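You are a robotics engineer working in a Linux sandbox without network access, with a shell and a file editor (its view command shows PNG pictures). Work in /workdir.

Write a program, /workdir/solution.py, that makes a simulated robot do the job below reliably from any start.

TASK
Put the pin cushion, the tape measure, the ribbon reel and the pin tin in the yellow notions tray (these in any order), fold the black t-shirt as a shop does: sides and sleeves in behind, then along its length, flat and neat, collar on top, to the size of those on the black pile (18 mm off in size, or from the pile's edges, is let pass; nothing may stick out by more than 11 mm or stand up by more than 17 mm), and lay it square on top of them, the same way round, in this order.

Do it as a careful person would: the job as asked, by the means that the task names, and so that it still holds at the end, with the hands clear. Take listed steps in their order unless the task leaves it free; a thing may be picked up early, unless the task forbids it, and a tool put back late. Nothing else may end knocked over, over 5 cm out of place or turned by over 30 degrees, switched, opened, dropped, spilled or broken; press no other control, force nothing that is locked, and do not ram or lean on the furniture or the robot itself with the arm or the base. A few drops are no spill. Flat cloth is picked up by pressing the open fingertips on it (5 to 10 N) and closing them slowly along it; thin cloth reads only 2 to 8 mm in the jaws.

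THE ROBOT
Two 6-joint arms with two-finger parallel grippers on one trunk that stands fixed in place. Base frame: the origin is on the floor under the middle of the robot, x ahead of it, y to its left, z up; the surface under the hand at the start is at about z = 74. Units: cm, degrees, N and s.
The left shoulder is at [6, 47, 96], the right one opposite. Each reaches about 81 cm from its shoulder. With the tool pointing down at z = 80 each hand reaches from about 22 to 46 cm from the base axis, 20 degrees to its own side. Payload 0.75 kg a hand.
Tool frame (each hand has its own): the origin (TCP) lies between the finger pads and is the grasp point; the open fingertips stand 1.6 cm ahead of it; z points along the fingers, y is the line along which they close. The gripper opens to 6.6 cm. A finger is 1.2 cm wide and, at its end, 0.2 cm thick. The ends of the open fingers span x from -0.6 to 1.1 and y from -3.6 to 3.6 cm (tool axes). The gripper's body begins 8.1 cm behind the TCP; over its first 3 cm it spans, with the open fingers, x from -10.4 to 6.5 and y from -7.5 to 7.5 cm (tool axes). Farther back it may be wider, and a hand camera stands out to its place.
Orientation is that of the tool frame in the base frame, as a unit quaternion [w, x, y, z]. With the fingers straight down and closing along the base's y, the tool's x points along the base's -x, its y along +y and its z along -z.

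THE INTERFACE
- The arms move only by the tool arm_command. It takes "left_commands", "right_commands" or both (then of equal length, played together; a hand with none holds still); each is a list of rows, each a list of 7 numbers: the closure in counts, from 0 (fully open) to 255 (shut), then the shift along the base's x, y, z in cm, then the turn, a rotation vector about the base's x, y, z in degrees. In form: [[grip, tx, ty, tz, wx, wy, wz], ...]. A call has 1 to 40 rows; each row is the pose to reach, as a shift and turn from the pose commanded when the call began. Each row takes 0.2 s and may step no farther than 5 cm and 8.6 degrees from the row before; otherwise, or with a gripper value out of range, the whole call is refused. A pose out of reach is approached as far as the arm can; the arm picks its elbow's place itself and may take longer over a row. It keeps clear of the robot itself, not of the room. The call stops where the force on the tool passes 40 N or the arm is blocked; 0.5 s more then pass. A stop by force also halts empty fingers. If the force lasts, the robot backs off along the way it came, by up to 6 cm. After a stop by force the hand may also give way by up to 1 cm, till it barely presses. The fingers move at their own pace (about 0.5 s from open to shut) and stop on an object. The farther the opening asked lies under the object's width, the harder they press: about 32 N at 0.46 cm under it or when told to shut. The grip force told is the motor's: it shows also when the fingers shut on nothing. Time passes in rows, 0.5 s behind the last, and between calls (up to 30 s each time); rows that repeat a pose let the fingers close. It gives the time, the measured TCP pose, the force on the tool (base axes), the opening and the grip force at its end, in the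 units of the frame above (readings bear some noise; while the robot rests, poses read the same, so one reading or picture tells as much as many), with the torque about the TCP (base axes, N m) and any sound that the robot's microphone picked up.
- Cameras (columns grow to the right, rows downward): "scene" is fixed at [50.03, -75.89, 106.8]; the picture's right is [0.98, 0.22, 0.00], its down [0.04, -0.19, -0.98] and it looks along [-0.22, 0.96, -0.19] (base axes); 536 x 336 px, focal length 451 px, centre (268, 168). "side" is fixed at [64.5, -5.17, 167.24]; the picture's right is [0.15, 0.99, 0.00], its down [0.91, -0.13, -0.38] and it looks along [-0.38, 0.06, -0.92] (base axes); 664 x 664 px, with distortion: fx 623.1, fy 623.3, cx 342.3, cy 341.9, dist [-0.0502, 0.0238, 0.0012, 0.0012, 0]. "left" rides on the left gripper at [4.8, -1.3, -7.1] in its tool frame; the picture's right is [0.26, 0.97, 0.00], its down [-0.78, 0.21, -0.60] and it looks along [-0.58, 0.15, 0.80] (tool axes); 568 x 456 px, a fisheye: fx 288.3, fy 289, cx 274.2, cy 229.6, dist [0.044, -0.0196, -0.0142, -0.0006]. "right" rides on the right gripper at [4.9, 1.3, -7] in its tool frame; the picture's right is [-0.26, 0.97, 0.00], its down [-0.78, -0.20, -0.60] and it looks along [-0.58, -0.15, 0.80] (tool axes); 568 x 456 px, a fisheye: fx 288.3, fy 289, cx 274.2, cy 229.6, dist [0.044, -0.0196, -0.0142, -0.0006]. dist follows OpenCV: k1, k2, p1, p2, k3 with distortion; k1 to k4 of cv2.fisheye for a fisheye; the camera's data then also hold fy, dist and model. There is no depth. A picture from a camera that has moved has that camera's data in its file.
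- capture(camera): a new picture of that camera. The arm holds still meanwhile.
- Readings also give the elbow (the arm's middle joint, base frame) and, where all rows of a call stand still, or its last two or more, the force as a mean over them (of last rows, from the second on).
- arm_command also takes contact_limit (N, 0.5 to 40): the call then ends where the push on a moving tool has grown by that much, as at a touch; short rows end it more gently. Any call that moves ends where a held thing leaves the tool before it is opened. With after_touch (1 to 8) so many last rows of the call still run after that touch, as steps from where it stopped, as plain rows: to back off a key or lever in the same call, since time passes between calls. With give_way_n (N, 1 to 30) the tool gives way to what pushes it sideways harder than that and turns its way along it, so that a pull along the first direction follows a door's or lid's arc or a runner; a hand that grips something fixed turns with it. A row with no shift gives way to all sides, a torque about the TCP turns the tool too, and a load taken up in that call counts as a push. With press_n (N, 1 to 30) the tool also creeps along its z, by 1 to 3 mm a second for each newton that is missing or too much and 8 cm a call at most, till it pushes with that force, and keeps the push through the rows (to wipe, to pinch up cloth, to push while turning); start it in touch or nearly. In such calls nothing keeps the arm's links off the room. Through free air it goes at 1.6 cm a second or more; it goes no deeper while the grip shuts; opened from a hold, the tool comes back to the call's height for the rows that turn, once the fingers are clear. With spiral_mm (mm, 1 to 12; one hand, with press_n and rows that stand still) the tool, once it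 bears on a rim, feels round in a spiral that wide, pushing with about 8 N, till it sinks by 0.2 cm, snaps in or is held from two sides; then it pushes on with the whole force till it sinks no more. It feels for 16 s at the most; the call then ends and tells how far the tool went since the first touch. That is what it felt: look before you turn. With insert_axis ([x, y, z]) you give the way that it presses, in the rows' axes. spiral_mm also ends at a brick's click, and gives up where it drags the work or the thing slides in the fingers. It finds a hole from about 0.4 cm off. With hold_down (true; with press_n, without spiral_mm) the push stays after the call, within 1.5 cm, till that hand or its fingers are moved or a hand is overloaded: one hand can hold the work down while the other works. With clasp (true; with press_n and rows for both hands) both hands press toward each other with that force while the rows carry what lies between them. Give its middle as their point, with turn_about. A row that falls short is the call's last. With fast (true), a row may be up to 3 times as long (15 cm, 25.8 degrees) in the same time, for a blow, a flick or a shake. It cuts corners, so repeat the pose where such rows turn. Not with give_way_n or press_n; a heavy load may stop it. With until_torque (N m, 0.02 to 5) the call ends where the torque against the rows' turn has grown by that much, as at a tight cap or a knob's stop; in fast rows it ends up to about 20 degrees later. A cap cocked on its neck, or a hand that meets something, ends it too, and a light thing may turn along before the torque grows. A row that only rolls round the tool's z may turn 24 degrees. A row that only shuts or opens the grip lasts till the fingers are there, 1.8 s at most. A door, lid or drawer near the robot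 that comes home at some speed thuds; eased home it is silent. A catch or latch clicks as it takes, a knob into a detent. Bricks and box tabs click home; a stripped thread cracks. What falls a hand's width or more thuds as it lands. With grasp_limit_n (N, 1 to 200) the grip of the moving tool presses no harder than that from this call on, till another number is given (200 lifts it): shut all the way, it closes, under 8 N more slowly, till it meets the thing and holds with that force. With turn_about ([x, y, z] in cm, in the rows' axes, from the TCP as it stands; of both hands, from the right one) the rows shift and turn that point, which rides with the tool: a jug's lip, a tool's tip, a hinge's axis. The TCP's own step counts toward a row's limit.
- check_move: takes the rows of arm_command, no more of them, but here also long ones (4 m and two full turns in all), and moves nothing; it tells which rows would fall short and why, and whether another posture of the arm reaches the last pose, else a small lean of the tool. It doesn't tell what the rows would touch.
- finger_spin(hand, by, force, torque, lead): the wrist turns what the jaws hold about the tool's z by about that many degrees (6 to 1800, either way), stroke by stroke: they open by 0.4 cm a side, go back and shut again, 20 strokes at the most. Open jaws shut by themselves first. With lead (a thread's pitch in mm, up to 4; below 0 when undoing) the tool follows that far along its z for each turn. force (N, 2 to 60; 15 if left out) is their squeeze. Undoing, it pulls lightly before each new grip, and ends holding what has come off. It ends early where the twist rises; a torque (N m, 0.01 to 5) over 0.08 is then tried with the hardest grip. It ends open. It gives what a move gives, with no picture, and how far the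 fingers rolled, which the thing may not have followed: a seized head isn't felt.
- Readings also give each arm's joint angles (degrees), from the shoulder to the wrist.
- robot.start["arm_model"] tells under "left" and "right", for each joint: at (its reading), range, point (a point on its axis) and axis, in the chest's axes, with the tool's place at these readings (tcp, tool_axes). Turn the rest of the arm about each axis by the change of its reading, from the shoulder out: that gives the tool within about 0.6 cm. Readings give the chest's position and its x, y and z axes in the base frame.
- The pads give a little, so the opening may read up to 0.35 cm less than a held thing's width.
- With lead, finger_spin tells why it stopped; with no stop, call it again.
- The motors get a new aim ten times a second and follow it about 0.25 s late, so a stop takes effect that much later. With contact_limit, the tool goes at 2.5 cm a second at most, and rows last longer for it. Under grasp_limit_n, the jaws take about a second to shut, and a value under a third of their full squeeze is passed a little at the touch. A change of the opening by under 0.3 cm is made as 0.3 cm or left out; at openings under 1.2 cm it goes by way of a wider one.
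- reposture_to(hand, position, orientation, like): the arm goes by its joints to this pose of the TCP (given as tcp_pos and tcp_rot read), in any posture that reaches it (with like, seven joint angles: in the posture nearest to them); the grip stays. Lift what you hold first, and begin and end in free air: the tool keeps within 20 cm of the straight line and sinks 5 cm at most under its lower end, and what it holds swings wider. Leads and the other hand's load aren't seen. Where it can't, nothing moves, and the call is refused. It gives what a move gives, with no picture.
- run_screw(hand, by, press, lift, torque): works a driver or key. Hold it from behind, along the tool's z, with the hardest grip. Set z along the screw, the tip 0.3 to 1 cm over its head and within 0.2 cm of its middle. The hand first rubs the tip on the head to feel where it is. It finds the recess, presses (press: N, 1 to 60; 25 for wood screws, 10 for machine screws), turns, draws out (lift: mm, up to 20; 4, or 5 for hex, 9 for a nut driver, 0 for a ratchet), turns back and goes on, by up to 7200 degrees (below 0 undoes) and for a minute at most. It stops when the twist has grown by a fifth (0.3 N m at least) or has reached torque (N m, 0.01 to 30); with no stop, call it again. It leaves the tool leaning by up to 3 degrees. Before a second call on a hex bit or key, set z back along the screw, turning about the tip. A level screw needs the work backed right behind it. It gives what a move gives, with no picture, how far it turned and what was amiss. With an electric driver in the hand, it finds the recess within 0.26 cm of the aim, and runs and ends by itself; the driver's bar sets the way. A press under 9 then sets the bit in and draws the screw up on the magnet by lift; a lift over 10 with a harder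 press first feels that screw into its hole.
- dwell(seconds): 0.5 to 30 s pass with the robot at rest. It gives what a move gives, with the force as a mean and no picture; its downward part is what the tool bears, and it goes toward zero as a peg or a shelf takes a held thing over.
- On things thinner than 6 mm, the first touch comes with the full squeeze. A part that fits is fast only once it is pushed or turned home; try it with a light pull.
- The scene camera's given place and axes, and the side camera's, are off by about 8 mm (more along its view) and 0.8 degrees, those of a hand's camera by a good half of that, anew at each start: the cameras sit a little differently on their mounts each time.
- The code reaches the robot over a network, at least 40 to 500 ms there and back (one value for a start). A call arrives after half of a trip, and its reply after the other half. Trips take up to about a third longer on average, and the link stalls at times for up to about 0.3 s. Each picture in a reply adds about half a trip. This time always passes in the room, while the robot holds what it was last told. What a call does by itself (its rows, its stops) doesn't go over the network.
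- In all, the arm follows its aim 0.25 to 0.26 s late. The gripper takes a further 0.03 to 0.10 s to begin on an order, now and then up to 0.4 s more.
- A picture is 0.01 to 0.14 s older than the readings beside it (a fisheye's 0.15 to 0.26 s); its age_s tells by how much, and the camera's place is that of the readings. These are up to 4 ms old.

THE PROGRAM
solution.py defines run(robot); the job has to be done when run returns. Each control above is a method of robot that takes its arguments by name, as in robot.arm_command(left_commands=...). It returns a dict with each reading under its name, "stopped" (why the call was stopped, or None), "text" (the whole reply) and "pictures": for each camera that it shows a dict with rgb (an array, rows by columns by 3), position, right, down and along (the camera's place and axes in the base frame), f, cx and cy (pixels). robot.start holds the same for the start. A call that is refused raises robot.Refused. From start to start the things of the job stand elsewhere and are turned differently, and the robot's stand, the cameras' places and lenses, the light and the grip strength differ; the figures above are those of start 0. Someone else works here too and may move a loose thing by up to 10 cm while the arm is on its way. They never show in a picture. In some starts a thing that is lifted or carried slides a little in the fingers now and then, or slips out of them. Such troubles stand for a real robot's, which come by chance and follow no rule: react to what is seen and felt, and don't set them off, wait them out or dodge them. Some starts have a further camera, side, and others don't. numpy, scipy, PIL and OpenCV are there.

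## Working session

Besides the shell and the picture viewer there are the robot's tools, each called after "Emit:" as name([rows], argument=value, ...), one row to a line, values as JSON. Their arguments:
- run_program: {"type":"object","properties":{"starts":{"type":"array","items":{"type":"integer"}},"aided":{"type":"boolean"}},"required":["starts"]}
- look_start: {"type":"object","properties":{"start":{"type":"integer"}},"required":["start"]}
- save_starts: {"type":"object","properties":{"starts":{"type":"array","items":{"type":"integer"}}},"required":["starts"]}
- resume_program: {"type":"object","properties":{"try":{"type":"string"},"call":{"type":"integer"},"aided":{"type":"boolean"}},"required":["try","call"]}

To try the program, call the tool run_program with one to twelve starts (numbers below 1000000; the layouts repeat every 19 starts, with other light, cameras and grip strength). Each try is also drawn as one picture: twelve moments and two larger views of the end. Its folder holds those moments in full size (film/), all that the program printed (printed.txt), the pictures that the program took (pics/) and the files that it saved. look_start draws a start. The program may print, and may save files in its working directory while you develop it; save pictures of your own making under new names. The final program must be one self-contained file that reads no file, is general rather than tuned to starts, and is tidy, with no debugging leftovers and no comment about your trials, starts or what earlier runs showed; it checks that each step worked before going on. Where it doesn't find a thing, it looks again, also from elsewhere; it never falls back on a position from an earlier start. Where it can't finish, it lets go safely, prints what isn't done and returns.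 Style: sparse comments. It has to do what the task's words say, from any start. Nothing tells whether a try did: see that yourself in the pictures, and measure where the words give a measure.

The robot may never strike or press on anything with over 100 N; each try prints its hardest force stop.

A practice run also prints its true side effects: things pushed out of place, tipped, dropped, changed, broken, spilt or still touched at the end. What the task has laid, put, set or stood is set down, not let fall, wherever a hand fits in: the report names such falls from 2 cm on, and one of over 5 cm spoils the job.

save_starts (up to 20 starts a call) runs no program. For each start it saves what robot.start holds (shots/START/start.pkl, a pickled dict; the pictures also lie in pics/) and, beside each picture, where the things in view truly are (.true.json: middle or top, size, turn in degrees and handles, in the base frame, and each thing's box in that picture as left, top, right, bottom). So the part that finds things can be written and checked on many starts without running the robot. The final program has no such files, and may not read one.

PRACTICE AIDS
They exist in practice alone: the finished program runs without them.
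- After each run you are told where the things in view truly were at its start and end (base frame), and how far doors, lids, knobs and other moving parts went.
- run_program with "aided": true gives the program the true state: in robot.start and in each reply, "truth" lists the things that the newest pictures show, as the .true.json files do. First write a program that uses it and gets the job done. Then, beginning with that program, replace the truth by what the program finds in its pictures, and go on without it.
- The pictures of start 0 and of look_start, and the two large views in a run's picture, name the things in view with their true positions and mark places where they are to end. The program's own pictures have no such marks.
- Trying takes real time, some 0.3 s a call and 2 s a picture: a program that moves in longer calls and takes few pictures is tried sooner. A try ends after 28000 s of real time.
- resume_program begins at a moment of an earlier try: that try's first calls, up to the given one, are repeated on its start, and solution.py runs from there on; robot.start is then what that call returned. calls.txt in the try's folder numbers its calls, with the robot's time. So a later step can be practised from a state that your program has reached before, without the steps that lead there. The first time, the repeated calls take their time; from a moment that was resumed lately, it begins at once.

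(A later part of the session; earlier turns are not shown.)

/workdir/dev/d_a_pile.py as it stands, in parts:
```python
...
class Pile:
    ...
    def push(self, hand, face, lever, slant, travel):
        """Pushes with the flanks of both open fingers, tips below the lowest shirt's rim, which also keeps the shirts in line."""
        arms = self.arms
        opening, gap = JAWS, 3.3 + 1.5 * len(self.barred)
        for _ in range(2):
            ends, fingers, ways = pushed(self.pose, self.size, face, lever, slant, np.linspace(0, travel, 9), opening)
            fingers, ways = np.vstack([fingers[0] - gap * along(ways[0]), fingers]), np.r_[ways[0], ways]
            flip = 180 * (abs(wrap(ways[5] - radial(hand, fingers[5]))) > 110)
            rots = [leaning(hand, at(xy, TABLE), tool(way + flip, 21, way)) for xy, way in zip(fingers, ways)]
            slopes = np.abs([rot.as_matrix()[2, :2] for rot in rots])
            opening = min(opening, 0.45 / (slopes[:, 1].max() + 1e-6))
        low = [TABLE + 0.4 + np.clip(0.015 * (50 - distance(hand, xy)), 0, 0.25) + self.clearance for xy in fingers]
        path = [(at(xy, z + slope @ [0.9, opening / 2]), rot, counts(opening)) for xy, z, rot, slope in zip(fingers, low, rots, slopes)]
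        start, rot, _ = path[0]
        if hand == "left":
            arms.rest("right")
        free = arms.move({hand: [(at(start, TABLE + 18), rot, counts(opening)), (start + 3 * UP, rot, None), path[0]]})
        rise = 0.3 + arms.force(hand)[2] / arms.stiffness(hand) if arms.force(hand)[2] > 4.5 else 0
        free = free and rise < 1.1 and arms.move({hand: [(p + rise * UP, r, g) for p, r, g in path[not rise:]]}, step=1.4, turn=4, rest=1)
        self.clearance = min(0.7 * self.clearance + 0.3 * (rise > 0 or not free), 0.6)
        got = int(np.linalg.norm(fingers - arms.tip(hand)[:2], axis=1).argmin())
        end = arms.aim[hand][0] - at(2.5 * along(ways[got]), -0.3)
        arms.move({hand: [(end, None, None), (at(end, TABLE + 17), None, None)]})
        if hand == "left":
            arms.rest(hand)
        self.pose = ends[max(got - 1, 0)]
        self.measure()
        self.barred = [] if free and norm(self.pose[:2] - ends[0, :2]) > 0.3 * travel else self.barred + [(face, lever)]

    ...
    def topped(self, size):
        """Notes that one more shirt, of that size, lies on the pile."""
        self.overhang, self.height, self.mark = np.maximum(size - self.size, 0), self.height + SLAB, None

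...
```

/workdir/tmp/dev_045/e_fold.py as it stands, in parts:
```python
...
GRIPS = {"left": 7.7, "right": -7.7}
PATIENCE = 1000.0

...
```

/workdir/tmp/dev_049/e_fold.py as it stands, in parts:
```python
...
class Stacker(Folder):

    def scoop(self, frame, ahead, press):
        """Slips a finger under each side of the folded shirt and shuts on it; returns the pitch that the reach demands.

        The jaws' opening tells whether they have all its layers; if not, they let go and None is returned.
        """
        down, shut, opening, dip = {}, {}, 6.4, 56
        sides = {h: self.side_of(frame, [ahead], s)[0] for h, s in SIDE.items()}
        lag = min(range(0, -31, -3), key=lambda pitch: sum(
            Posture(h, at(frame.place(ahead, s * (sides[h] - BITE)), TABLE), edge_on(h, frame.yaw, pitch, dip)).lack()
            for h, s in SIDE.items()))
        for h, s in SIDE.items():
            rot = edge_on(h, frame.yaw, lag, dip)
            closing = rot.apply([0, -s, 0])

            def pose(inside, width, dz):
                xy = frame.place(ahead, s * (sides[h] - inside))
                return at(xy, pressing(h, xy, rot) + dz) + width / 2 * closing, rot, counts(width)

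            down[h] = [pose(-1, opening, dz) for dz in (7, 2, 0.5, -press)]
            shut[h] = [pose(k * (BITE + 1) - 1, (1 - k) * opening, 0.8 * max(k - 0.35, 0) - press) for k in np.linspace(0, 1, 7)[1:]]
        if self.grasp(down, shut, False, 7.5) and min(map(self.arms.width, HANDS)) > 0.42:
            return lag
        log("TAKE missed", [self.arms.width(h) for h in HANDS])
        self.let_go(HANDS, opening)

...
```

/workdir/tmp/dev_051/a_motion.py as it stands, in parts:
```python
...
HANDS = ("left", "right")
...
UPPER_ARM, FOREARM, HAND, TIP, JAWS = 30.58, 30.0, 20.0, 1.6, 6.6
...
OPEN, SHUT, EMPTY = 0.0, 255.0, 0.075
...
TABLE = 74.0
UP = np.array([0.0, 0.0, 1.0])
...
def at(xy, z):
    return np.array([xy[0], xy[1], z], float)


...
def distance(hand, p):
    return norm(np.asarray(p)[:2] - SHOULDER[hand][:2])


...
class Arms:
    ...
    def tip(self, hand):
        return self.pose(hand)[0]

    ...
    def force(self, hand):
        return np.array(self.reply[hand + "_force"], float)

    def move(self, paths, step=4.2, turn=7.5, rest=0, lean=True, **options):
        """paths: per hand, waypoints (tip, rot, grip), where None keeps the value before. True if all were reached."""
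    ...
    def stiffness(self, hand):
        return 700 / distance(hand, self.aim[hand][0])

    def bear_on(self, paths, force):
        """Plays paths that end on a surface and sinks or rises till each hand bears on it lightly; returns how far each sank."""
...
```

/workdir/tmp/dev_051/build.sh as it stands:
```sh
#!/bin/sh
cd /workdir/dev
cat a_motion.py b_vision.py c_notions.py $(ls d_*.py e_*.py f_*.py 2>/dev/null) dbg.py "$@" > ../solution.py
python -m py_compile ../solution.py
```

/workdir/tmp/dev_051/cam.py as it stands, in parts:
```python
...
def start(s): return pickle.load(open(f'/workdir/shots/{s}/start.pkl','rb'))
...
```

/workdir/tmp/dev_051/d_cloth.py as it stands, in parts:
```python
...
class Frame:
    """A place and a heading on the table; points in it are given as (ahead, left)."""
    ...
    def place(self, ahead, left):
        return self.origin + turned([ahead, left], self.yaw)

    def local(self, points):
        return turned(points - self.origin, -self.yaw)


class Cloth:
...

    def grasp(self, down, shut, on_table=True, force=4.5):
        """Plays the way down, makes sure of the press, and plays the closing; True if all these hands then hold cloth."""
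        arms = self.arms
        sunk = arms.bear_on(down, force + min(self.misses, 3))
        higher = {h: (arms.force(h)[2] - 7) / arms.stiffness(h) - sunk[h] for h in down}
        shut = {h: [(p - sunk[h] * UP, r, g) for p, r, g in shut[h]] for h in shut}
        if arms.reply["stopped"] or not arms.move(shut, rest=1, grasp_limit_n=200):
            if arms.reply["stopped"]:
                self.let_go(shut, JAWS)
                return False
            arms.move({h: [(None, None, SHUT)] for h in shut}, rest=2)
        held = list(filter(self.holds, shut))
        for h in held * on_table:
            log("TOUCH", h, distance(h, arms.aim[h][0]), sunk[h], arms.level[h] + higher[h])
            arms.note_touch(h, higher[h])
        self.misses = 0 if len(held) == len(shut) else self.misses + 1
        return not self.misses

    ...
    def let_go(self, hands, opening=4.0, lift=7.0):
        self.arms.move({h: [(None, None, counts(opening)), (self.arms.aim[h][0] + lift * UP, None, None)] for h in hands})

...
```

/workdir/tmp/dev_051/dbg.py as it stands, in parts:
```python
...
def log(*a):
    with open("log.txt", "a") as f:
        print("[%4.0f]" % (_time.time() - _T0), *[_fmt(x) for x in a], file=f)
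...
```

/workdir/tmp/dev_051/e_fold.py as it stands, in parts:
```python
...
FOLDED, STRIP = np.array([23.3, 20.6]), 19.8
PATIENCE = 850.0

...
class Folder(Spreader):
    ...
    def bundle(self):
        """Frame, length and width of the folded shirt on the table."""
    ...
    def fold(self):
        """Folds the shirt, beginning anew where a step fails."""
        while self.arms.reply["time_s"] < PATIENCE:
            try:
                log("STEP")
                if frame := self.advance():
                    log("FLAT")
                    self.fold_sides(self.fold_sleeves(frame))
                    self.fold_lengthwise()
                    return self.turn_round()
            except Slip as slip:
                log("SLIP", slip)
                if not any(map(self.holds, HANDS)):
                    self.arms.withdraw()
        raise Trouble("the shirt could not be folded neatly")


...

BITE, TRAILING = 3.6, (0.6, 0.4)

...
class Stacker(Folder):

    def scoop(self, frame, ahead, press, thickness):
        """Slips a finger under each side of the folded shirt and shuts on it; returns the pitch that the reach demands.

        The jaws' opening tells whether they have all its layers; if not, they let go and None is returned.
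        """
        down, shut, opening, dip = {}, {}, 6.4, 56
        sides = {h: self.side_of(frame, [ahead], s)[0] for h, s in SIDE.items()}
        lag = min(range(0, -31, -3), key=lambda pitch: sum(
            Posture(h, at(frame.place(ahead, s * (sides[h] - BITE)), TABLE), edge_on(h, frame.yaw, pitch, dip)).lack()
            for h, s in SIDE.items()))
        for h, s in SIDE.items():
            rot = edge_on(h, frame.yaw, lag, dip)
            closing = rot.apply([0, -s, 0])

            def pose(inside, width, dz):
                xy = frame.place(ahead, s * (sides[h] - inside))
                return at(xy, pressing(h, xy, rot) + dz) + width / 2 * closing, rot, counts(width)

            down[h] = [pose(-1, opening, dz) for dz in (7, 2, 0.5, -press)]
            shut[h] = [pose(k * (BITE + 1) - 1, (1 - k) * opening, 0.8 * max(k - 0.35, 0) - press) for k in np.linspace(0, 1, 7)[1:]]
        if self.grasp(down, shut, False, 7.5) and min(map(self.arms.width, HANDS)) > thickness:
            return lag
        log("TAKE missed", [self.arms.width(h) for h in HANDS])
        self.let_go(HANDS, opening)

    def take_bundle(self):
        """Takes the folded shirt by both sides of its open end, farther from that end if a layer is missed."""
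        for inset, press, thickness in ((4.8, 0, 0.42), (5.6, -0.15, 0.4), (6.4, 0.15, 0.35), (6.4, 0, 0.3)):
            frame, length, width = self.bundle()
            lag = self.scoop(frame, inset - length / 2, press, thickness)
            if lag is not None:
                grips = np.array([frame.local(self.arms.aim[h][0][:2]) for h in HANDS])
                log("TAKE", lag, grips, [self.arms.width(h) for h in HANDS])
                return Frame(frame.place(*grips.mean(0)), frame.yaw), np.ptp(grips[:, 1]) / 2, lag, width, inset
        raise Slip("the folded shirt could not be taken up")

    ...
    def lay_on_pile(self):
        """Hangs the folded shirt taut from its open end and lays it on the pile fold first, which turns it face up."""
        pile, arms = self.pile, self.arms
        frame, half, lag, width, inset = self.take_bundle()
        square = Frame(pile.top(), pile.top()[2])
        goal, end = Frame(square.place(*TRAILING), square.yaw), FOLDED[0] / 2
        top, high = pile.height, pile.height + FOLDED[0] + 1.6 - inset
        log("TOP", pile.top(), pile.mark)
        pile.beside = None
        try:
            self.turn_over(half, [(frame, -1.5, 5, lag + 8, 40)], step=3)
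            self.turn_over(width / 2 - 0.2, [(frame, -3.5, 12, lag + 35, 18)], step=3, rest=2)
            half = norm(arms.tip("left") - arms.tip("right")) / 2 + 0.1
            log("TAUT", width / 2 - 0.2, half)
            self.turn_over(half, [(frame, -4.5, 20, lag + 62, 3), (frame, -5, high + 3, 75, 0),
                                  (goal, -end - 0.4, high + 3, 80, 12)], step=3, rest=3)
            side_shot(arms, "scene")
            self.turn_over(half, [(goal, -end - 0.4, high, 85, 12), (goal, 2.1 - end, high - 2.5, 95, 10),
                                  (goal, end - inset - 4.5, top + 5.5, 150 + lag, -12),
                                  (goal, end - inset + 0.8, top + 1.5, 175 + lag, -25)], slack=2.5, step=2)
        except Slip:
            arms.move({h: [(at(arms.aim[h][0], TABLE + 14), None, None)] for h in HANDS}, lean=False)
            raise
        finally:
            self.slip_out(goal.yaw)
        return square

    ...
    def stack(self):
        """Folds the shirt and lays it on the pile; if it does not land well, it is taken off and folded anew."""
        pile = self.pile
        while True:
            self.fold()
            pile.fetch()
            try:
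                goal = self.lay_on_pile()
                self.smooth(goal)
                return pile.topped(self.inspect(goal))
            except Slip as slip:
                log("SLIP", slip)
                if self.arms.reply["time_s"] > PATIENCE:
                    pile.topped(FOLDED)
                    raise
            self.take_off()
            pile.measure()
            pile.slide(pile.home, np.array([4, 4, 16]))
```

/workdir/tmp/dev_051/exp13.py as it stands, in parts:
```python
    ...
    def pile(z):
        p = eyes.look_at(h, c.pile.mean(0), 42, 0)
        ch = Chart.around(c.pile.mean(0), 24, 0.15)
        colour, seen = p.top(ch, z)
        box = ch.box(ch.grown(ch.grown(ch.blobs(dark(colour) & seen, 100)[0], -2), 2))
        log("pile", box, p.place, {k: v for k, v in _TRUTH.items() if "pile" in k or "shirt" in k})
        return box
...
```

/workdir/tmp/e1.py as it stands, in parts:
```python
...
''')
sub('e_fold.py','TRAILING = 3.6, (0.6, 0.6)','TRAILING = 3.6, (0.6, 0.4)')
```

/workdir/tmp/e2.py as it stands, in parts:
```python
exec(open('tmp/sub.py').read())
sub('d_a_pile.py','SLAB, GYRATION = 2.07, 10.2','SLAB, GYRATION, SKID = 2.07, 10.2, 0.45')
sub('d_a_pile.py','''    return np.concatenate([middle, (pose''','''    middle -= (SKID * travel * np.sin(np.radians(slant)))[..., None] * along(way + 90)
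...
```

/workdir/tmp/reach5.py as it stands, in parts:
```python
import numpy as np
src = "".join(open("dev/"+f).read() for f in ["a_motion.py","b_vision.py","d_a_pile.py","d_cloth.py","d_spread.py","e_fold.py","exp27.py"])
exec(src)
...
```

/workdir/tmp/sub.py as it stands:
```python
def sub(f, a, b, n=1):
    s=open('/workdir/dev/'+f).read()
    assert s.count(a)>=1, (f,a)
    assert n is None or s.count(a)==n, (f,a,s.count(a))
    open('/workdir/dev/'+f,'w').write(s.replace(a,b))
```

```bash
cd /workdir; cat > tmp/ed52.py <<'E'
exec(open('tmp/sub.py').read())
sub('d_cloth.py', '''    def grasp(self, down, shut, on_table=True, force=4.5):
        """Plays the way down, makes sure of the press, and plays the closing; True if all these hands then hold cloth."""
        arms = self.arms
        sunk = arms.bear_on(down, force + min(self.misses, 3))
        higher = {h: (arms.force(h)[2] - 7) / arms.stiffness(h) - sunk[h] for h in down}
        shut = {h: [(p - sunk[h] * UP, r, g) for p, r, g in shut[h]] for h in shut}
        if arms.reply["stopped"] or not arms.move(shut, rest=1, grasp_limit_n=200):
            if arms.reply["stopped"]:
                self.let_go(shut, JAWS)
                return False
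            arms.move({h: [(None, None, SHUT)] for h in shut}, rest=2)
        held = list(filter(self.holds, shut))
''', '''    def shut_on(self, paths, sunk):
        """Plays the closing that much lower; after a stop by force it lets go and returns False."""
        arms = self.arms
        paths = {h: [(p - sunk[h] * UP, r, g) for p, r, g in paths[h]] for h in paths}
        if arms.reply["stopped"] or not arms.move(paths, rest=1, grasp_limit_n=200):
            if arms.reply["stopped"]:
                self.let_go(paths, JAWS)
                return False
            arms.move({h: [(None, None, SHUT)] for h in paths}, rest=2)
        return True

    def grasp(self, down, shut, on_table=True):
        """Plays the way down, makes sure of the press, and plays the closing; True if all these hands then hold cloth."""
        arms = self.arms
        sunk = arms.bear_on(down, 4.5 + min(self.misses, 3))
        higher = {h: (arms.force(h)[2] - 7) / arms.stiffness(h) - sunk[h] for h in down}
        if not self.shut_on(shut, sunk):
            return False
        held = list(filter(self.holds, shut))
''')
sub('e_fold.py', '''    def scoop(self, frame, ahead, press, thickness):
        """Slips a finger under each side of the folded shirt and shuts on it; returns the pitch that the reach demands.

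        The jaws' opening tells whether they have all its layers; if not, they let go and None is returned.
        """
        down, shut, opening, dip = {}, {}, 6.4, 56
''', '''    def scoop(self, frame, ahead, press):
        """Slips a finger under each side of the folded shirt and shuts; returns the pitch that the reach demands, None if stopped."""
        arms, down, shut, opening, dip = self.arms, {}, {}, 6.4, 56
''')
sub('e_fold.py', '''            down[h] = [pose(-1, opening, dz) for dz in (7, 2, 0.5, -press)]
            shut[h] = [pose(k * (BITE + 1) - 1, (1 - k) * opening, 0.8 * max(k - 0.35, 0) - press) for k in np.linspace(0, 1, 7)[1:]]
        if self.grasp(down, shut, False, 7.5) and min(map(self.arms.width, HANDS)) > thickness:
            return lag
        log("TAKE missed", [self.arms.width(h) for h in HANDS])
        self.let_go(HANDS, opening)

    def take_bundle(self):
        """Takes the folded shirt by both sides of its open end, farther from that end if a layer is missed."""
        for inset, press, thickness in ((4.8, 0, 0.42), (5.6, -0.15, 0.4), (6.4, 0.15, 0.35), (6.4, 0, 0.3)):
            frame, length, width = self.bundle()
            lag = self.scoop(frame, inset - length / 2, press, thickness)
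            if lag is not None:
                grips = np.array([frame.local(self.arms.aim[h][0][:2]) for h in HANDS])
                log("TAKE", lag, grips, [self.arms.width(h) for h in HANDS])
                return Frame(frame.place(*grips.mean(0)), frame.yaw), np.ptp(grips[:, 1]) / 2, lag, width, inset
''', '''            down[h] = [pose(-1, opening, dz) for dz in (7, 2, 0.5, 0)]
            shut[h] = [pose(k * (BITE + 1) - 1, (1 - k) * opening, 0.8 * max(k - 0.35, 0)) for k in np.linspace(0, 1, 7)[1:]]
        arms.move(down)
        # The press is gauged twice: by how far the table holds the hand up, and by the force.
        spare = {h: min(0.95 - arms.tip(h)[2] + arms.aim[h][0][2], (13 - arms.force(h)[2]) / arms.stiffness(h)) for h in HANDS}
        return lag if self.shut_on(shut, {h: spare[h] + press for h in HANDS}) else None

    def take_bundle(self):
        """Takes the folded shirt by both sides of its open end: more lightly after a stop, farther in if the jaws miss a layer."""
        inset, press = 4.8, 0.0
        for thickness in (0.63, 0.63, 0.6, 0.55, 0.5):
            frame, length, width = self.bundle()
            lag = self.scoop(frame, inset - length / 2, press)
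            thin, thick = sorted(map(self.arms.width, HANDS))
            log("TAKE", lag, thin, thick)
            if lag is None:
                press -= 0.2
            elif thickness < thick < 2 and thin > thickness - 0.22:
                grips = np.array([frame.local(self.arms.aim[h][0][:2]) for h in HANDS])
                return Frame(frame.place(*grips.mean(0)), frame.yaw), np.ptp(grips[:, 1]) / 2, lag, width, inset
            else:
                self.let_go(HANDS, JAWS)
                inset, press = min(inset + 0.8, 6.4), press + 0.08
''')
sub('e_fold.py', '''            arms.move({h: [(at(arms.aim[h][0], TABLE + 14), None, None)] for h in HANDS}, lean=False)
            raise
''', '''            over = {h: np.r_[max(arms.aim[h][0][0], goal.origin[0] + 8), arms.aim[h][0][1:]] for h in HANDS}
            arms.move({h: [(over[h], None, None), (at(over[h], TABLE + 14), None, None)] for h in HANDS}, lean=False)
            raise
''')
sub('e_fold.py', 'BITE, TRAILING = 3.6, (0.6, 0.4)', 'BITE, TRAILING = 3.6, (0.4, 0.4)')
sub('e_fold.py', 'PATIENCE = 850.0', 'PATIENCE = 1000.0')
sub('e_fold.py', '''                log("SLIP", slip)
                if not any(map''', '''                print("Beginning anew:", slip)
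                if not any(map''')
sub('e_fold.py', '''                log("SLIP", slip)
                if self.arms.reply["time_s"] > PATIENCE:
                    pile.topped(FOLDED)
                    raise
''', '''                if self.arms.reply["time_s"] > PATIENCE:
                    pile.topped(FOLDED)
                    raise
                print("Beginning anew:", slip)
''')
sub('d_a_pile.py', 'np.clip(0.015 * (50 - distance(hand, xy)), 0, 0.25)', 'np.clip(0.018 * (55 - distance(hand, xy)), 0, 0.35)')
sub('d_a_pile.py', '''        rise = 0.3 + arms.force(hand)[2] / arms.stiffness(hand) if arms.force(hand)[2] > 4.5 else 0
        free = free and rise < 1.1 and arms.move(''', '''        # A touch low down is the table; one higher up is the lowest shirt, which the fingers must not ride over.
        rise = 0.35 + max(arms.tip(hand)[2] - start[2], 0.1) if arms.force(hand)[2] > 4.5 else 0
        free = free and rise + self.clearance < 0.95
        free = free and arms.move(''')
E
python tmp/ed52.py; dev/build.sh; grep -n "log(\|side_shot\|keep(" dev/[a-f]_*.py | cut -c1-150; cat dev/b_vision.py
```

```text
dev/d_cloth.py:128:            log("TOUCH", h, distance(h, arms.aim[h][0]), sunk[h], arms.level[h] + higher[h])
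dev/d_spread.py:29:                log("LOWEST", hand, self.extreme(way))
dev/d_spread.py:48:            log("SPAN", span)
dev/d_spread.py:100:        log("diagonal?", tips, ahead, left, armpits, bays[:2])
dev/d_spread.py:120:        log("hem?", [(f[0], f[1].origin, f[1].yaw, f[2]) for f in found[:1] + found[-1:]])
dev/d_spread.py:162:        log("flat?", pose, np.percentile(body, [50, 90, 100]), collar.max(initial=0), self.chart.area(self.print))
dev/d_spread.py:187:        log("ANY", hand, tip, self.by_sleeve)
dev/d_spread.py:196:        side_shot(self.arms)
dev/e_fold.py:77:                log("SIDES", side[::2].round(1))
dev/e_fold.py:91:            log("AHEAD", frame.origin - goal.origin)
dev/e_fold.py:99:        log("HEM", frame.origin, frame.yaw, left[-1], right[-1])
dev/e_fold.py:103:                log("CORNER", h, frame.local(tip))
dev/e_fold.py:113:        log("STRIP", frame.origin, frame.yaw, length, width, hem, sides[:, ::2].round(1))
dev/e_fold.py:114:        side_shot(self.arms)
dev/e_fold.py:143:        log("COLLAR end", top, end, band.min(), band.max(), line.place(end, (band.min() + band.max()) / 2))
dev/e_fold.py:153:        log("BUNDLE", frame.origin, frame.yaw, length, width, widest)
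dev/e_fold.py:154:        side_shot(self.arms)
dev/e_fold.py:194:                log("STEP")
dev/e_fold.py:196:                    log("FLAT")
dev/e_fold.py:248:            log("TAKE", lag, thin, thick)
dev/e_fold.py:271:        log("TOP", pile.top(), pile.mark)
dev/e_fold.py:277:            log("TAUT", width / 2 - 0.2, half)
dev/e_fold.py:280:            side_shot(arms, "scene")
dev/e_fold.py:320:        log("ONPILE", goal.local(pose[:2]), pose[2] - goal.yaw, size, out, len(patch) and goal.local(raised(patch, self.pile.height 
dev/e_fold.py:321:        side_shot(self.arms)
dev/e_fold.py:322:        side_shot(self.arms, "scene")
dev/f_main.py:13:        log("FAILED", what, __import__("traceback").format_exc())
dev/f_main.py:25:    keep(arms=arms, eyes=eyes, notions=notions, cloth=shirt, pile=shirt.pile)
dev/f_main.py:32:    log("END"); shirt.pile.sight()
dev/f_main.py:33:    side_shot(arms)
dev/f_main.py:34:    side_shot(arms, "scene")


# ---------------------------------------------------------------- cameras

class Chart:
    """A grid over a part of the table, indexed [x, y]."""

    def __init__(self, x0, x1, y0, y1, cell):
        self.origin, self.cell = np.array([x0, y0], float), cell
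        self.xy = np.stack(np.meshgrid(np.arange(x0, x1, cell), np.arange(y0, y1, cell), indexing="ij"), -1)
        self.x, self.y = self.xy[..., 0], self.xy[..., 1]

    @classmethod
    def around(cls, p, half, cell):
        return cls(p[0] - half, p[0] + half, p[1] - half, p[1] + half, cell)

    def disc(self, radius):
        n = int(round(radius / self.cell))
        return (np.hypot(*np.mgrid[-n:n + 1, -n:n + 1]) <= n + 0.3).astype(np.uint8)

    def grown(self, mask, by):
        change = cv2.dilate if by > 0 else cv2.erode
        return change(mask.astype(np.uint8), self.disc(abs(by))) > 0

    def area(self, mask):
        return float(mask.sum()) * self.cell ** 2

    def blobs(self, mask, least):
        """The connected parts of a mask with their holes filled, largest first."""
        labels, count = ndimage.label(mask)
        sizes = np.bincount(labels.ravel(), minlength=count + 1)[1:] * self.cell ** 2
        return [ndimage.binary_fill_holes(labels == i + 1) for i in np.argsort(-sizes) if sizes[i] >= least]

    def box(self, mask):
        """Middle, heading of the longer side, length and width of the smallest rectangle round a mask."""
        middle, (a, b), angle = cv2.minAreaRect(self.xy[mask].astype(np.float32))
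        return np.array(middle), wrap(angle + 90 * (b > a), 180), max(a, b) + self.cell, min(a, b) + self.cell

    def hull(self, points):
        cells = cv2.convexHull(np.round((points - self.origin)[:, ::-1] / self.cell).astype(np.int32))
        return cv2.fillConvexPoly(np.zeros(self.x.shape, np.uint8), cells, 1) > 0

    def sample(self, image, points):
        index = (np.asarray(points, float) - self.origin) / self.cell
        return ndimage.map_coordinates(image.astype(float), np.moveaxis(index, -1, 0), order=1, mode="nearest")


class Picture:
    """A picture from a hand's fisheye camera."""

    def __init__(self, data, hand, tip, rot):
        self.hand, self.rgb = hand, np.ascontiguousarray(data["rgb"])
        self.focal, self.centre = np.array([data["f"], data["fy"]]), np.array([data["cx"], data["cy"]]) - 0.5
        self.lens = np.r_[np.asarray(data["dist"])[::-1], 1.0]
        self.read_place = np.array(data["position"], float)
        self.read_axes = np.array([data["right"], data["down"], data["along"]], float)
        turn, shift = Posture(hand, tip, rot).response(self.read_place)
        mount = rot.as_matrix()
        self.turn, self.shift = np.hstack([turn, np.radians(mount), 0 * mount]), np.hstack([shift, 0 * mount, mount])

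    def correct(self, errors):
        """errors: six joint offsets, then the turn and the shift of the camera on its mount."""
        self.place = self.read_place + self.shift @ errors
        self.axes = Rot.from_rotvec(self.turn @ errors).apply(self.read_axes)

    def prepare(self, errors, clear):
        self.correct(errors)
        self.clear, self.white = clear, np.ones(3, np.float32)
        colour, seen = self.top(Chart(32, 80, -80, 45, 1.5), TABLE)
        colour = colour[seen & (colour.min(-1) > 0.55 * colour.max(-1))]
        if len(colour):
            bright = colour.sum(1)
            self.white = np.median(colour[bright >= 0.7 * np.percentile(bright, 90)], axis=0)
        return self

    def pixels(self, points):
        p = (points - self.place) @ self.axes.T
        r = np.hypot(p[..., 0], p[..., 1]) + 1e-9
        angle = np.arctan2(r, p[..., 2])
        scale = np.where(angle < 1.25, angle * np.polyval(self.lens, angle ** 2), 9.0) / r
        return p[..., :2] * scale[..., None] * self.focal + self.centre

    def rays(self, pixels):
        p = (pixels - self.centre) / self.focal
        angle = r = np.hypot(p[:, 0], p[:, 1]) + 1e-9
        for _ in range(12):
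            angle = r / np.polyval(self.lens, angle ** 2)
        return np.c_[p * (np.sin(angle) / r)[:, None], np.cos(angle)]

    def top(self, chart, z):
        """The view from above of the plane at height z: colours relative to the table's, and what is in sight."""
        uv = self.pixels(np.dstack([chart.xy, np.full(chart.x.shape, z)])).astype(np.float32)
        colour = cv2.remap(self.rgb, uv, None, cv2.INTER_LINEAR).astype(np.float32) / self.white
        return colour, cv2.remap(self.clear, uv, None, cv2.INTER_NEAREST) > 0


def matched_rays(pictures, clear):
    """Pairs of pictures and the rays, in camera axes, of features that both show."""
    sift, features = cv2.SIFT_create(600, contrastThreshold=0.02), []
    for p in pictures:
        points, codes = sift.detectAndCompute(cv2.cvtColor(p.rgb, cv2.COLOR_RGB2GRAY), clear[p.hand])
        if len(points) > 5:
            codes = np.sqrt(codes / codes.sum(1, keepdims=True))
            features.append((pictures.index(p), p.rays(np.array([k.pt for k in points])), codes))
    pairs, rays = [], []
    for (i, rays_i, codes_i), (j, rays_j, codes_j) in combinations(features, 2):
        if norm(pictures[i].read_place - pictures[j].read_place) > 4:
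            gap = np.sqrt(np.maximum(2 - 2 * codes_i @ codes_j.T, 0))
            best = gap.argmin(1)
            first, second = np.partition(gap, 1, axis=1)[:, :2].T
            for k in np.flatnonzero((first < 0.75 * second) & (gap.argmin(0)[best] == np.arange(len(best)))):
                pairs.append((i, j))
                rays.append((rays_i[k], rays_j[best[k]]))
    return np.array(pairs, int).reshape(-1, 2), np.array(rays).reshape(-1, 2, 3)


def fit_errors(pictures, clear):
    """The errors of joints and camera mounts that make matched rays meet, and how many then do."""
    pairs, rays = matched_rays(pictures, clear)
    spread = np.tile([0.5, 0.4, 0.6, 2, 2, 2, 0.4, 0.4, 0.4, 0.3, 0.3, 0.3], 2)

    def misses(errors):
        for p in pictures:
            p.correct(errors.reshape(2, 12)[HANDS.index(p.hand)])
        places, axes = np.array([p.place for p in pictures]), np.array([p.axes for p in pictures])
        a, b = np.einsum("nki,nkij->knj", rays, axes[pairs])
        base = places[pairs[:, 0]] - places[pairs[:, 1]]
        na, nb = np.cross(base, a), np.cross(base, b)
        return pictures[0].focal[0] * (na * b).sum(1) / np.sqrt((na * na + nb * nb).sum(1))

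    def cost(errors, scale):
        miss = misses(errors) / scale
        return np.r_[0.7 * np.sign(miss) * np.sqrt(np.log1p(miss ** 2)), errors / spread]

    errors = np.zeros(24)
    for scale in (8, 4, 2, 1, 0.6):
        errors = least_squares(cost, errors, args=(scale,), max_nfev=6).x
    return dict(zip(HANDS, errors.reshape(2, 12))), int((np.abs(misses(errors)) < 1).sum())


class Eyes:
    """Takes pictures with the hands' cameras, which it first calibrates together with the arms."""

    TOUR = [((38, 52, 104), 10, -5, 10), ((46, 40, 96), -50, 15, 20), ((40, 30, 108), 20, -15, 20),
            ((45, 22, 100), 60, -10, 60), ((30, 18, 94), -20, 25, -20), ((40, 20, 93), -100, 0, 0),
            ((44, 18, 97), -60, -12, -60), ((33, 14, 112), -15, 0, 0)]

    def __init__(self, arms):
        self.arms = arms

    def shot(self, hand):
        return Picture(self.arms.robot.capture(camera=hand)["pictures"][hand], hand, *self.arms.reading(hand))

    def calibrate(self):
        pictures = []
        for lift in (0, 5):
            for (x, y, z), yaw, tilt, toward in self.TOUR:
                self.arms.move({h: [((x, s * y, z + lift), tool(s * yaw, tilt, s * toward), OPEN)]
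                                for h, s in SIDE.items()}, rest=3)
                pictures += [self.shot(h) for h in HANDS]
            self.clear = {h: self.past_fingers([p.rgb for p in pictures if p.hand == h]) for h in HANDS}
            self.errors, matches = fit_errors(pictures, self.clear)
            if matches > 250:
                break
        self.arms.offsets = {h: self.errors[h][:6] for h in HANDS}
        return [p.prepare(self.errors[p.hand], self.clear[p.hand]) for p in pictures]

    @staticmethod
    def past_fingers(images):
        """The pixels that the open fingers and the lens's rim leave free: those are dark in all pictures."""
        grey = [cv2.GaussianBlur(image.max(2), (0, 0), 1.2) for image in images]
        brightest = np.max([g / np.percentile(g, 90) for g in grey], axis=0)
        blind = cv2.dilate((brightest < 0.55).astype(np.uint8), np.ones((9, 9)))
        blind[[0, 1, -2, -1], :] = blind[:, [0, 1, -2, -1]] = 1
        return 1 - blind

    def picture(self, hand):
        return self.shot(hand).prepare(self.errors[hand], self.clear[hand])

    def look(self, poses):
        """Brings the open hands to poses {hand: (tip, rot)} and takes a picture with each."""
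        self.arms.move({h: [(p, r, OPEN)] for h, (p, r) in poses.items()}, rest=2)
        return [self.picture(h) for h in poses]

    def look_at(self, hand, xy, height, yaw, back=3.3, tilt=0):
        """A picture from about that high over the table, with xy between the fingers; from farther back if the reach is short."""
        for lean in range(0, 46, 2):
            turn = swing(radial(hand, xy), lean)
            pose = at(xy, TABLE) + turn.apply(at(-back * along(yaw), height - 9)), turn * tool(yaw, tilt)
            if Posture(hand, *pose).spare > 1.2:
                break
        return self.look({hand: pose})[0]


def shade(colour):
    return colour.mean(-1)


def pale(colour):
    return (shade(colour) > 0.6) & (colour.min(-1) > 0.75 * colour.max(-1))


def dark(colour):
    return (shade(colour) < 0.56) & (colour.max(-1) - colour.min(-1) < 0.17)


def votes(pictures, chart, z, test):
    """For each cell, the share of the pictures that see it in which it passes the test, and their number."""
    views = [p.top(chart, z) for p in pictures]
    count = np.sum([seen for _, seen in views], axis=0)
    return np.sum([test(colour) & seen for colour, seen in views], axis=0) / np.maximum(count, 1), count


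def table_edges(pictures):
    """x of the table's near edge and y of its left end."""
    chart = Chart(14, 80, -45, 56, 0.25)
    share, count = votes(pictures, chart, TABLE, lambda colour: ~dark(colour))
    top, seen = (share > 0.6) & (count > 0), count > 0
    middle = np.abs(chart.y[0]) < 40
    rows = top[:, middle].sum(1) / np.maximum(seen[:, middle].sum(1), 1)
    off = np.flatnonzero((rows < 0.3) & (chart.x[:, 0] < 42))
    near = chart.x[off[-1] + 1, 0] if len(off) else chart.x[0, 0]
    deep = chart.x[:, 0] > near + 4
    columns = top[deep].sum(0) / np.maximum(seen[deep].sum(0), 1)
    off = np.flatnonzero((columns < 0.4) & (chart.y[0] > 30))
    return near, chart.y[0, off[0] if len(off) else -1]
```

```bash
cd /workdir; cat dev/c_notions.py; cat tmp/mock3.py
```

```text
# ---------------------------------------------------------------- notions and tray

def red(c):
    return (c[..., 0] > 2 * c[..., 1:].max(-1)) & (c[..., 0] > 0.3)


def teal(c):
    return (c[..., 1] > 1.45 * c[..., 0]) & (c[..., 2] > 0.8 * c[..., 1]) & (c[..., 2] < 1.13 * c[..., 1]) & (c[..., 1] > 0.3)


def blue(c):
    return (c[..., 2] > 1.2 * c[..., 0]) & (c[..., 2] > 1.13 * c[..., 1]) & (c[..., 2] > 0.45)


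def yellow(c):
    return (c[..., 2] < 0.6 * c[..., 1]) & (c[..., 1] > 0.6 * c[..., 0]) & (c[..., 0] > 0.5)


# name: colour, height of the middle of the coloured part, area from above
NOTIONS = {"pin cushion": (red, 2.0, 16.5), "tape measure": (teal, 1.1, 20.0),
           "ribbon reel": (None, 2.2, 18.0), "pin tin": (blue, 1.0, 17.5)}
TRAY_HALF, TRAY_RIM, TRAY_FLOOR, TRAY_SPOTS = 8.5, 3.0, 0.4, ((3.4, 3.4), (5.0, 3.9))


def reel_in(picture, chart):
    """The reel shows as a small dark hole in a white disc."""
    colour, seen = picture.top(chart, TABLE + NOTIONS["ribbon reel"][1])
    n = len(chart.disc(2.0)) // 2
    radius = np.hypot(*np.mgrid[-n:n + 1, -n:n + 1]) * chart.cell
    hole, rim, disc = radius < 0.35, (radius > 0.7) & (radius < 0.95), (radius > 0.7) & (radius < 1.95)
    grey = shade(colour)
    white = (grey > 0.75) & (colour.min(-1) > 0.75 * colour.max(-1)) & seen
    contrast = cv2.erode(grey, rim.astype(np.uint8)) - cv2.filter2D(grey, -1, hole / hole.sum())
    contrast[~seen | (cv2.filter2D(white.astype(np.float32), -1, disc / disc.sum()) < 0.85)] = 0
    if contrast.max() < 0.15:
        return None
    peak = chart.xy.reshape(-1, 2)[contrast.argmax()]
    near = (np.linalg.norm(chart.xy - peak, axis=-1) < 0.6) & (contrast > 0.5 * contrast.max())
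    return chart.xy[near].mean(0), 0.0


def notion_in(picture, chart, name):
    test, height, area = NOTIONS[name]
    if test is None:
        return reel_in(picture, chart)
    colour, seen = picture.top(chart, TABLE + height)
    patch = chart.grown(chart.grown(test(colour) & seen, 0.6), -0.6)
    for blob in chart.blobs(patch, 0.4 * area):
        if 0.65 * area < chart.area(blob) < 2.2 * area and seen[chart.grown(blob, 0.3)].all():
            return chart.xy[blob].mean(0), chart.box(blob)[1]
    return None


def tray_in(picture, chart):
    colour, seen = picture.top(chart, TABLE + TRAY_RIM / 2)
    for blob in chart.blobs(yellow(colour) & seen, 100)[:1]:
        middle, yaw, length, width = chart.box(blob)
        if 2 * TRAY_HALF - 0.8 < width and length < 2 * TRAY_HALF + 3.5 and chart.area(blob) > 0.8 * length * width:
            return middle, yaw
    return None


def best_sighting(pictures, find):
    """Of what find() makes of each picture, that which was seen most nearly from above."""
    found = [(p, find(p)) for p in pictures]
    found = [(norm(p.place[:2] - f[0]) / (p.place[2] - TABLE), f) for p, f in found if f]
    if len(found) > 2:
        middle = np.median([f[0] for _, f in found], axis=0)
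        found = [item for item in found if norm(item[1][0] - middle) < 3] or found
    return min(found, key=lambda item: item[0])[1] if found else None


def off_square(points, middle, yaw, half):
    """Distance of points from a square; negative inside."""
    d = np.abs(turned(np.asarray(points) - middle, -yaw)) - half
    return np.linalg.norm(np.maximum(d, 0), axis=-1) + np.minimum(d.max(-1), 0)


class Notions:
    """The left hand's work: notions into the tray, and the tray out of the shirt's way and back."""

    hand = "left"

    def __init__(self, arms, eyes, pictures, near, left_end):
        self.arms, self.eyes = arms, eyes
        self.chart = Chart(near, near + 58, -25, left_end, 0.2)
        self.aside = left_end - TRAY_HALF - 1.5
        self.things = {n: best_sighting(pictures, lambda p: notion_in(p, self.chart, n)) for n in NOTIONS}
        self.tray = best_sighting(pictures, lambda p: tray_in(p, self.chart))
        self.home, self.barred = None, []

    def search(self, find, guess):
        """Looks where a thing was last seen, then from elsewhere."""
        views = [] if guess is None else [(guess[0], 30, radial(self.hand, guess[0]) + 20), (guess[0], 36, -5)]
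        views += [((42, 12), 40, -15), ((55, 28), 38, -10), ((36, 30), 40, 10), ((56, 6), 38, -40)]
        for xy, height, yaw in views:
            found = find(self.eyes.look_at(self.hand, np.array(xy, float), height, yaw))
            if found:
                return found

    def find(self, name):
        """A notion that was set down in the tray and shows nowhere else counts as lying there still."""
        found = self.search(lambda p: notion_in(p, self.chart, name), self.things[name])
        if not found and not self.in_tray(name):
            raise Trouble("the %s is not to be seen" % name)
        self.things[name] = found or self.things[name]
        return self.things[name]

    def find_tray(self):
        found = self.search(lambda p: tray_in(p, self.chart), self.tray)
        if not found:
            raise Trouble("the tray is not to be seen")
        (middle, yaw), known = found, self.tray[1] if self.tray else 0.0
        self.tray_moved((middle, known + wrap(yaw - known, 90)))
        self.home = self.home or self.tray

    def tray_moved(self, tray):
        """Notes the tray's new place, and that of the notions in it."""
        if self.home:
            turn = tray[1] - self.tray[1]
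            for name in filter(self.in_tray, NOTIONS):
                xy, axis = self.things[name]
                self.things[name] = tray[0] + turned(xy - self.tray[0], turn), axis + turn
        self.tray = tray

    def in_tray(self, name):
        return self.things[name] is not None and off_square(self.things[name][0], *self.tray, TRAY_HALF) < -1.5

    def loose(self):
        return [n for n in NOTIONS if not self.in_tray(n)]

    def look_into_tray(self):
        picture = self.eyes.look_at(self.hand, self.tray[0], 30, radial(self.hand, self.tray[0]) + 15)
        tray = tray_in(picture, self.chart)
        if tray:
            self.tray_moved((tray[0], self.tray[1] + wrap(tray[1] - self.tray[1], 90)))
        for name in [n for n in NOTIONS if self.in_tray(n)]:
            self.things[name] = notion_in(picture, self.chart, name) or self.find(name)

    def clear_away(self, aside=True):
        self.find_tray()
        for name in NOTIONS:
            if self.things[name] is None:
                self.find(name)
        for _ in range(12):
            blocking = self.make_room() if aside else []
            if len(self.loose()) < len(NOTIONS):
                self.look_into_tray()
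            if self.loose():
                self.put_in_tray((blocking or self.loose())[0])
            elif not blocking:
                return
        raise Trouble("not in the tray: " + ", ".join(self.loose()))

    def make_room(self):
        """Slides the tray to the far left, unless notions lie in the way: those are returned."""
        middle, yaw = self.tray
        if middle[1] > min(self.aside, 38) - 2.5 and abs(wrap(yaw, 90)) < 15 and middle[0] > 57:
            return []
        blocking = None
        for x in (64, 66, 62, 68, 60):
            goal, turn = np.array([x, min(self.aside, 40)]), wrap(-yaw, 90)
            swept = [(middle + s * (goal - middle), yaw + s * turn) for s in np.linspace(0.1, 1, 10)]
            blocking = [n for n in self.loose() if min(off_square(self.things[n][0], *t, TRAY_HALF) for t in swept) < 3.2]
            if not blocking:
                self.slide_tray(goal, yaw + turn, 2.0)
                break
        return blocking

    def put_back_tray(self):
        if self.home:
            self.find_tray()
            self.slide_tray(*self.home, 1.5)

    def slide_tray(self, goal, goal_yaw, within):
        """Grips the wall that is easiest to reach and draws the tray by it; after a miss, it grips nearer or farther off."""
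        hand, arms, misses = self.hand, self.arms, 0
        for _ in range(6):
            middle, yaw = self.tray
            turn = goal_yaw - yaw
            if norm(goal - middle) < within and abs(turn) < 8:
                return
            walls = [(middle + 8.3 * along(n), goal + 8.3 * along(n + turn), n) for n in yaw + 90 * np.arange(4)]
            start, end, normal = min(walls, key=lambda w: max(distance(hand, p) + 3 * max(p[1] - 43, 0) for p in w[:2]))
            closing = radial(hand, start) + wrap(normal + 90 - radial(hand, start), 180)
            outward = radial(hand, start) + wrap(normal - radial(hand, start), 180)
            start = start + (0, -1.3, 1.3, -2.8, 0, 0)[misses] * along(outward)
            spin = Rot.from_euler("z", turn, degrees=True)
            rot = leaning(hand, at(start, TABLE + 1), tool(closing))
            rot = spin.inv() * leaning(hand, at(end, TABLE + 1), spin * rot)
            z = TABLE + max(1.0, 0.45 + 2 * abs(rot.apply([0, 1.0, 0])[2]))
            arms.go(hand, at(start, z + 6), rot, counts(4))
            arms.go(hand, at(start, z), step=3)
            if arms.tip(hand)[2] < z + 1.3:
                arms.go(hand, grip=SHUT, grasp_limit_n=200)
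            if 0.05 < arms.width(hand) < 1.5:
                arms.go(hand, at(end, z + 0.5), spin * rot, step=1.6, turn=3)
                arms.reach(hand, at(end, z))
                self.tray_moved((goal, goal_yaw))
            arms.go(hand, grip=counts(2.6))
            arms.go(hand, arms.aim[hand][0] + 7 * UP)
            self.find_tray()
            misses = misses + 1 if norm(self.tray[0] - middle) < 2.5 < norm(goal - middle) else 0
        if norm(goal - self.tray[0]) > 2.5 * within or abs(goal_yaw - self.tray[1]) > 22:
            raise Trouble("the tray could not be slid to its place")

    def free_spot(self):
        """The best place in the tray: within reach, with room, off the walls and far ahead."""
        middle, yaw = self.tray
        yaw = radial(self.hand, middle) + wrap(yaw - radial(self.hand, middle), 90)
        taken = [self.things[n][0] for n in NOTIONS if self.in_tray(n)]
        spots = middle + turned(np.vstack([SQUARE * size for size in TRAY_SPOTS]), yaw)
        room = [min([norm(s - t) for t in taken] + [norm(s - t) + 4 for t in self.barred] + [5.5]) for s in spots]
        reach = [distance(self.hand, s) for s in spots]
        return spots[min(range(len(spots)), key=lambda k: (reach[k] > 67, -room[k], k // 4, -reach[k]))]

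    def grasp_for(self, name, spot):
        """Yaw and tilt of the tool that keep the fingers off the neighbours and reach both places."""
        hand = self.hand
        xy, axis = self.things[name]
        outward = radial(hand, xy)
        turns = wrap(axis - outward, 90) + np.array([0, -90, 90]) if name == "pin tin" else np.arange(-90, 91, 10)
        others = [self.things[n][0] for n in NOTIONS if n != name]
        options = []
        for yaw in outward + turns:
            fingers = xy + np.outer([-4.3, 4.3], along(yaw + 90))
            room = min([norm(f - o) - 2.7 for f in fingers for o in others] + [*off_square(fingers, *self.tray, TRAY_HALF), 1.8])
            for tilt in range(0, 36, 3):
                poses = (at(xy, TABLE), tool(yaw, tilt)), (at(spot, TABLE), tool(radial(hand, spot), tilt))
                lack = sum(Posture(hand, *pose).lack(1.6) for pose in poses)
                options.append((lack - room + 0.004 * abs(yaw - outward) + 0.02 * tilt, yaw, tilt))
        return min(options)[1:]

    def set_down(self, goal, rot, height):
        """Carries a notion, taken at that height, just clear of the tray's rim; False if it is lost or comes down on something."""
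        hand, arms, over = self.hand, self.arms, height + TRAY_RIM + 1.2
        carried = arms.move({hand: [(at(arms.aim[hand][0], over), None, None), (at(goal, over), rot, None)]}, step=3.2)
        if not carried or arms.width(hand) < 2.5:
            return False
        arms.go(hand, goal - 0.15 * UP, step=2, contact_limit=12)
        return arms.tip(hand)[2] < goal[2] + 1.3

    def put_in_tray(self, name):
        hand, arms = self.hand, self.arms
        spot, z = self.free_spot(), TABLE + 0.55
        for _ in range(4):
            before = self.things[name][0]
            yaw, tilt = self.grasp_for(name, spot)
            back = -tool(yaw, tilt).apply([0, 0, 1.0])
            picture, = self.eyes.look({hand: (at(before, z) + 10 * back, tool(yaw, tilt))})
            self.things[name] = notion_in(picture, Chart.around(before, 14, 0.1), name) or self.find(name)
            if norm(self.things[name][0] - before) < 1.5:
                break
        if self.in_tray(name):
            return
        yaw, tilt = self.grasp_for(name, spot)
        ahead = 0.6 * np.tan(np.radians(tilt))
        grasp = at(self.things[name][0] + ahead * along(yaw), z + 0.01 * tilt)
        arms.reach(hand, grasp + 3.5 * UP, tool(yaw, tilt))
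        arms.go(hand, arms.aim[hand][0] - 3.5 * UP, step=2)
        arms.go(hand, grip=SHUT, grasp_limit_n=22)
        width, height = arms.width(hand), arms.tip(hand)[2]
        if 2.8 < width < 5.8:
            outward = radial(hand, spot)
            if self.set_down(at(spot + ahead * along(outward), height + TRAY_FLOOR), tool(outward, tilt), height):
                self.things[name], self.barred = (spot, 0.0), []
            elif arms.width(hand) > 2.5:
                self.barred.append(spot)
                self.set_down(at(grasp, height), tool(yaw, tilt), height)
        arms.go(hand, grip=counts(width + 1.2) if width > 2.8 else OPEN)
        arms.go(hand, at(arms.aim[hand][0], TABLE + 9))
exec(open('/workdir/tmp/mock.py').read().split("if __name__")[0])
PATIENCE=5000
for near,redo in ((18.75,0),(34,0)):
    T=np.clip(64.5,near+35,near+40.5); G=max(near+2.5,28)+48.5; X=np.clip(39,near+9,near+19)+28
    half=[[T,5],[T-3,9.9],[T-20,9.9],[T-48,17],[T-48,-17],[T-19,-17],[T-9,-24.5],[T,-5]]
    cone=np.array([[T,5],[T-3,9.9],[T-20,9.9],[T-48,17],[T-48,-17],[T-20,-9.9],[T-3,-9.9],[T,-5]]); one=cone.copy(); one[3]=[T-48,9.9]
    B=rect(X-12.4,X+12.4,-9.9,9.9)
    fold=[shirt(T),half,cone,cone+[G-T,0],one+[G-T,0],rect(G-48,G,-9.9,9.9),rect(38,62,-9.9,9.9),rect(35,59,-3.2,17.2),B,B]
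    script=list(fold)
    if redo: script+=[[[near+12,-7],[near+20,20],[near+3,30]],[[near+12,-3],[near+20,-20],[near+3,-30]],[[near+12,-7],[near+20,20],[near+3,30]]][:int(os.environ.get('K',1))]+fold
    bot,c=make(near,script); LOG.clear(); print('near',near)
    if redo:
        real=c.inspect; n=[0]
        def ins(goal):
            n[0]+=1
            if n[0]==1: raise Slip('x')
            return real(goal)
        c.inspect=ins
    print(attempt(c.arms,'shirt',c.stack),attempt(c.arms,'back',c.pile.put_back))
    print(len(script),round(bot.t),c.pile.pose.round(1),sum(l.startswith('PUSH') for l in LOG))
    print('\n'.join(l[:900] for l in LOG if l.startswith(('FAILED','SLIP','TAKE','SPAN','TOUCH','AHEAD'))))
```

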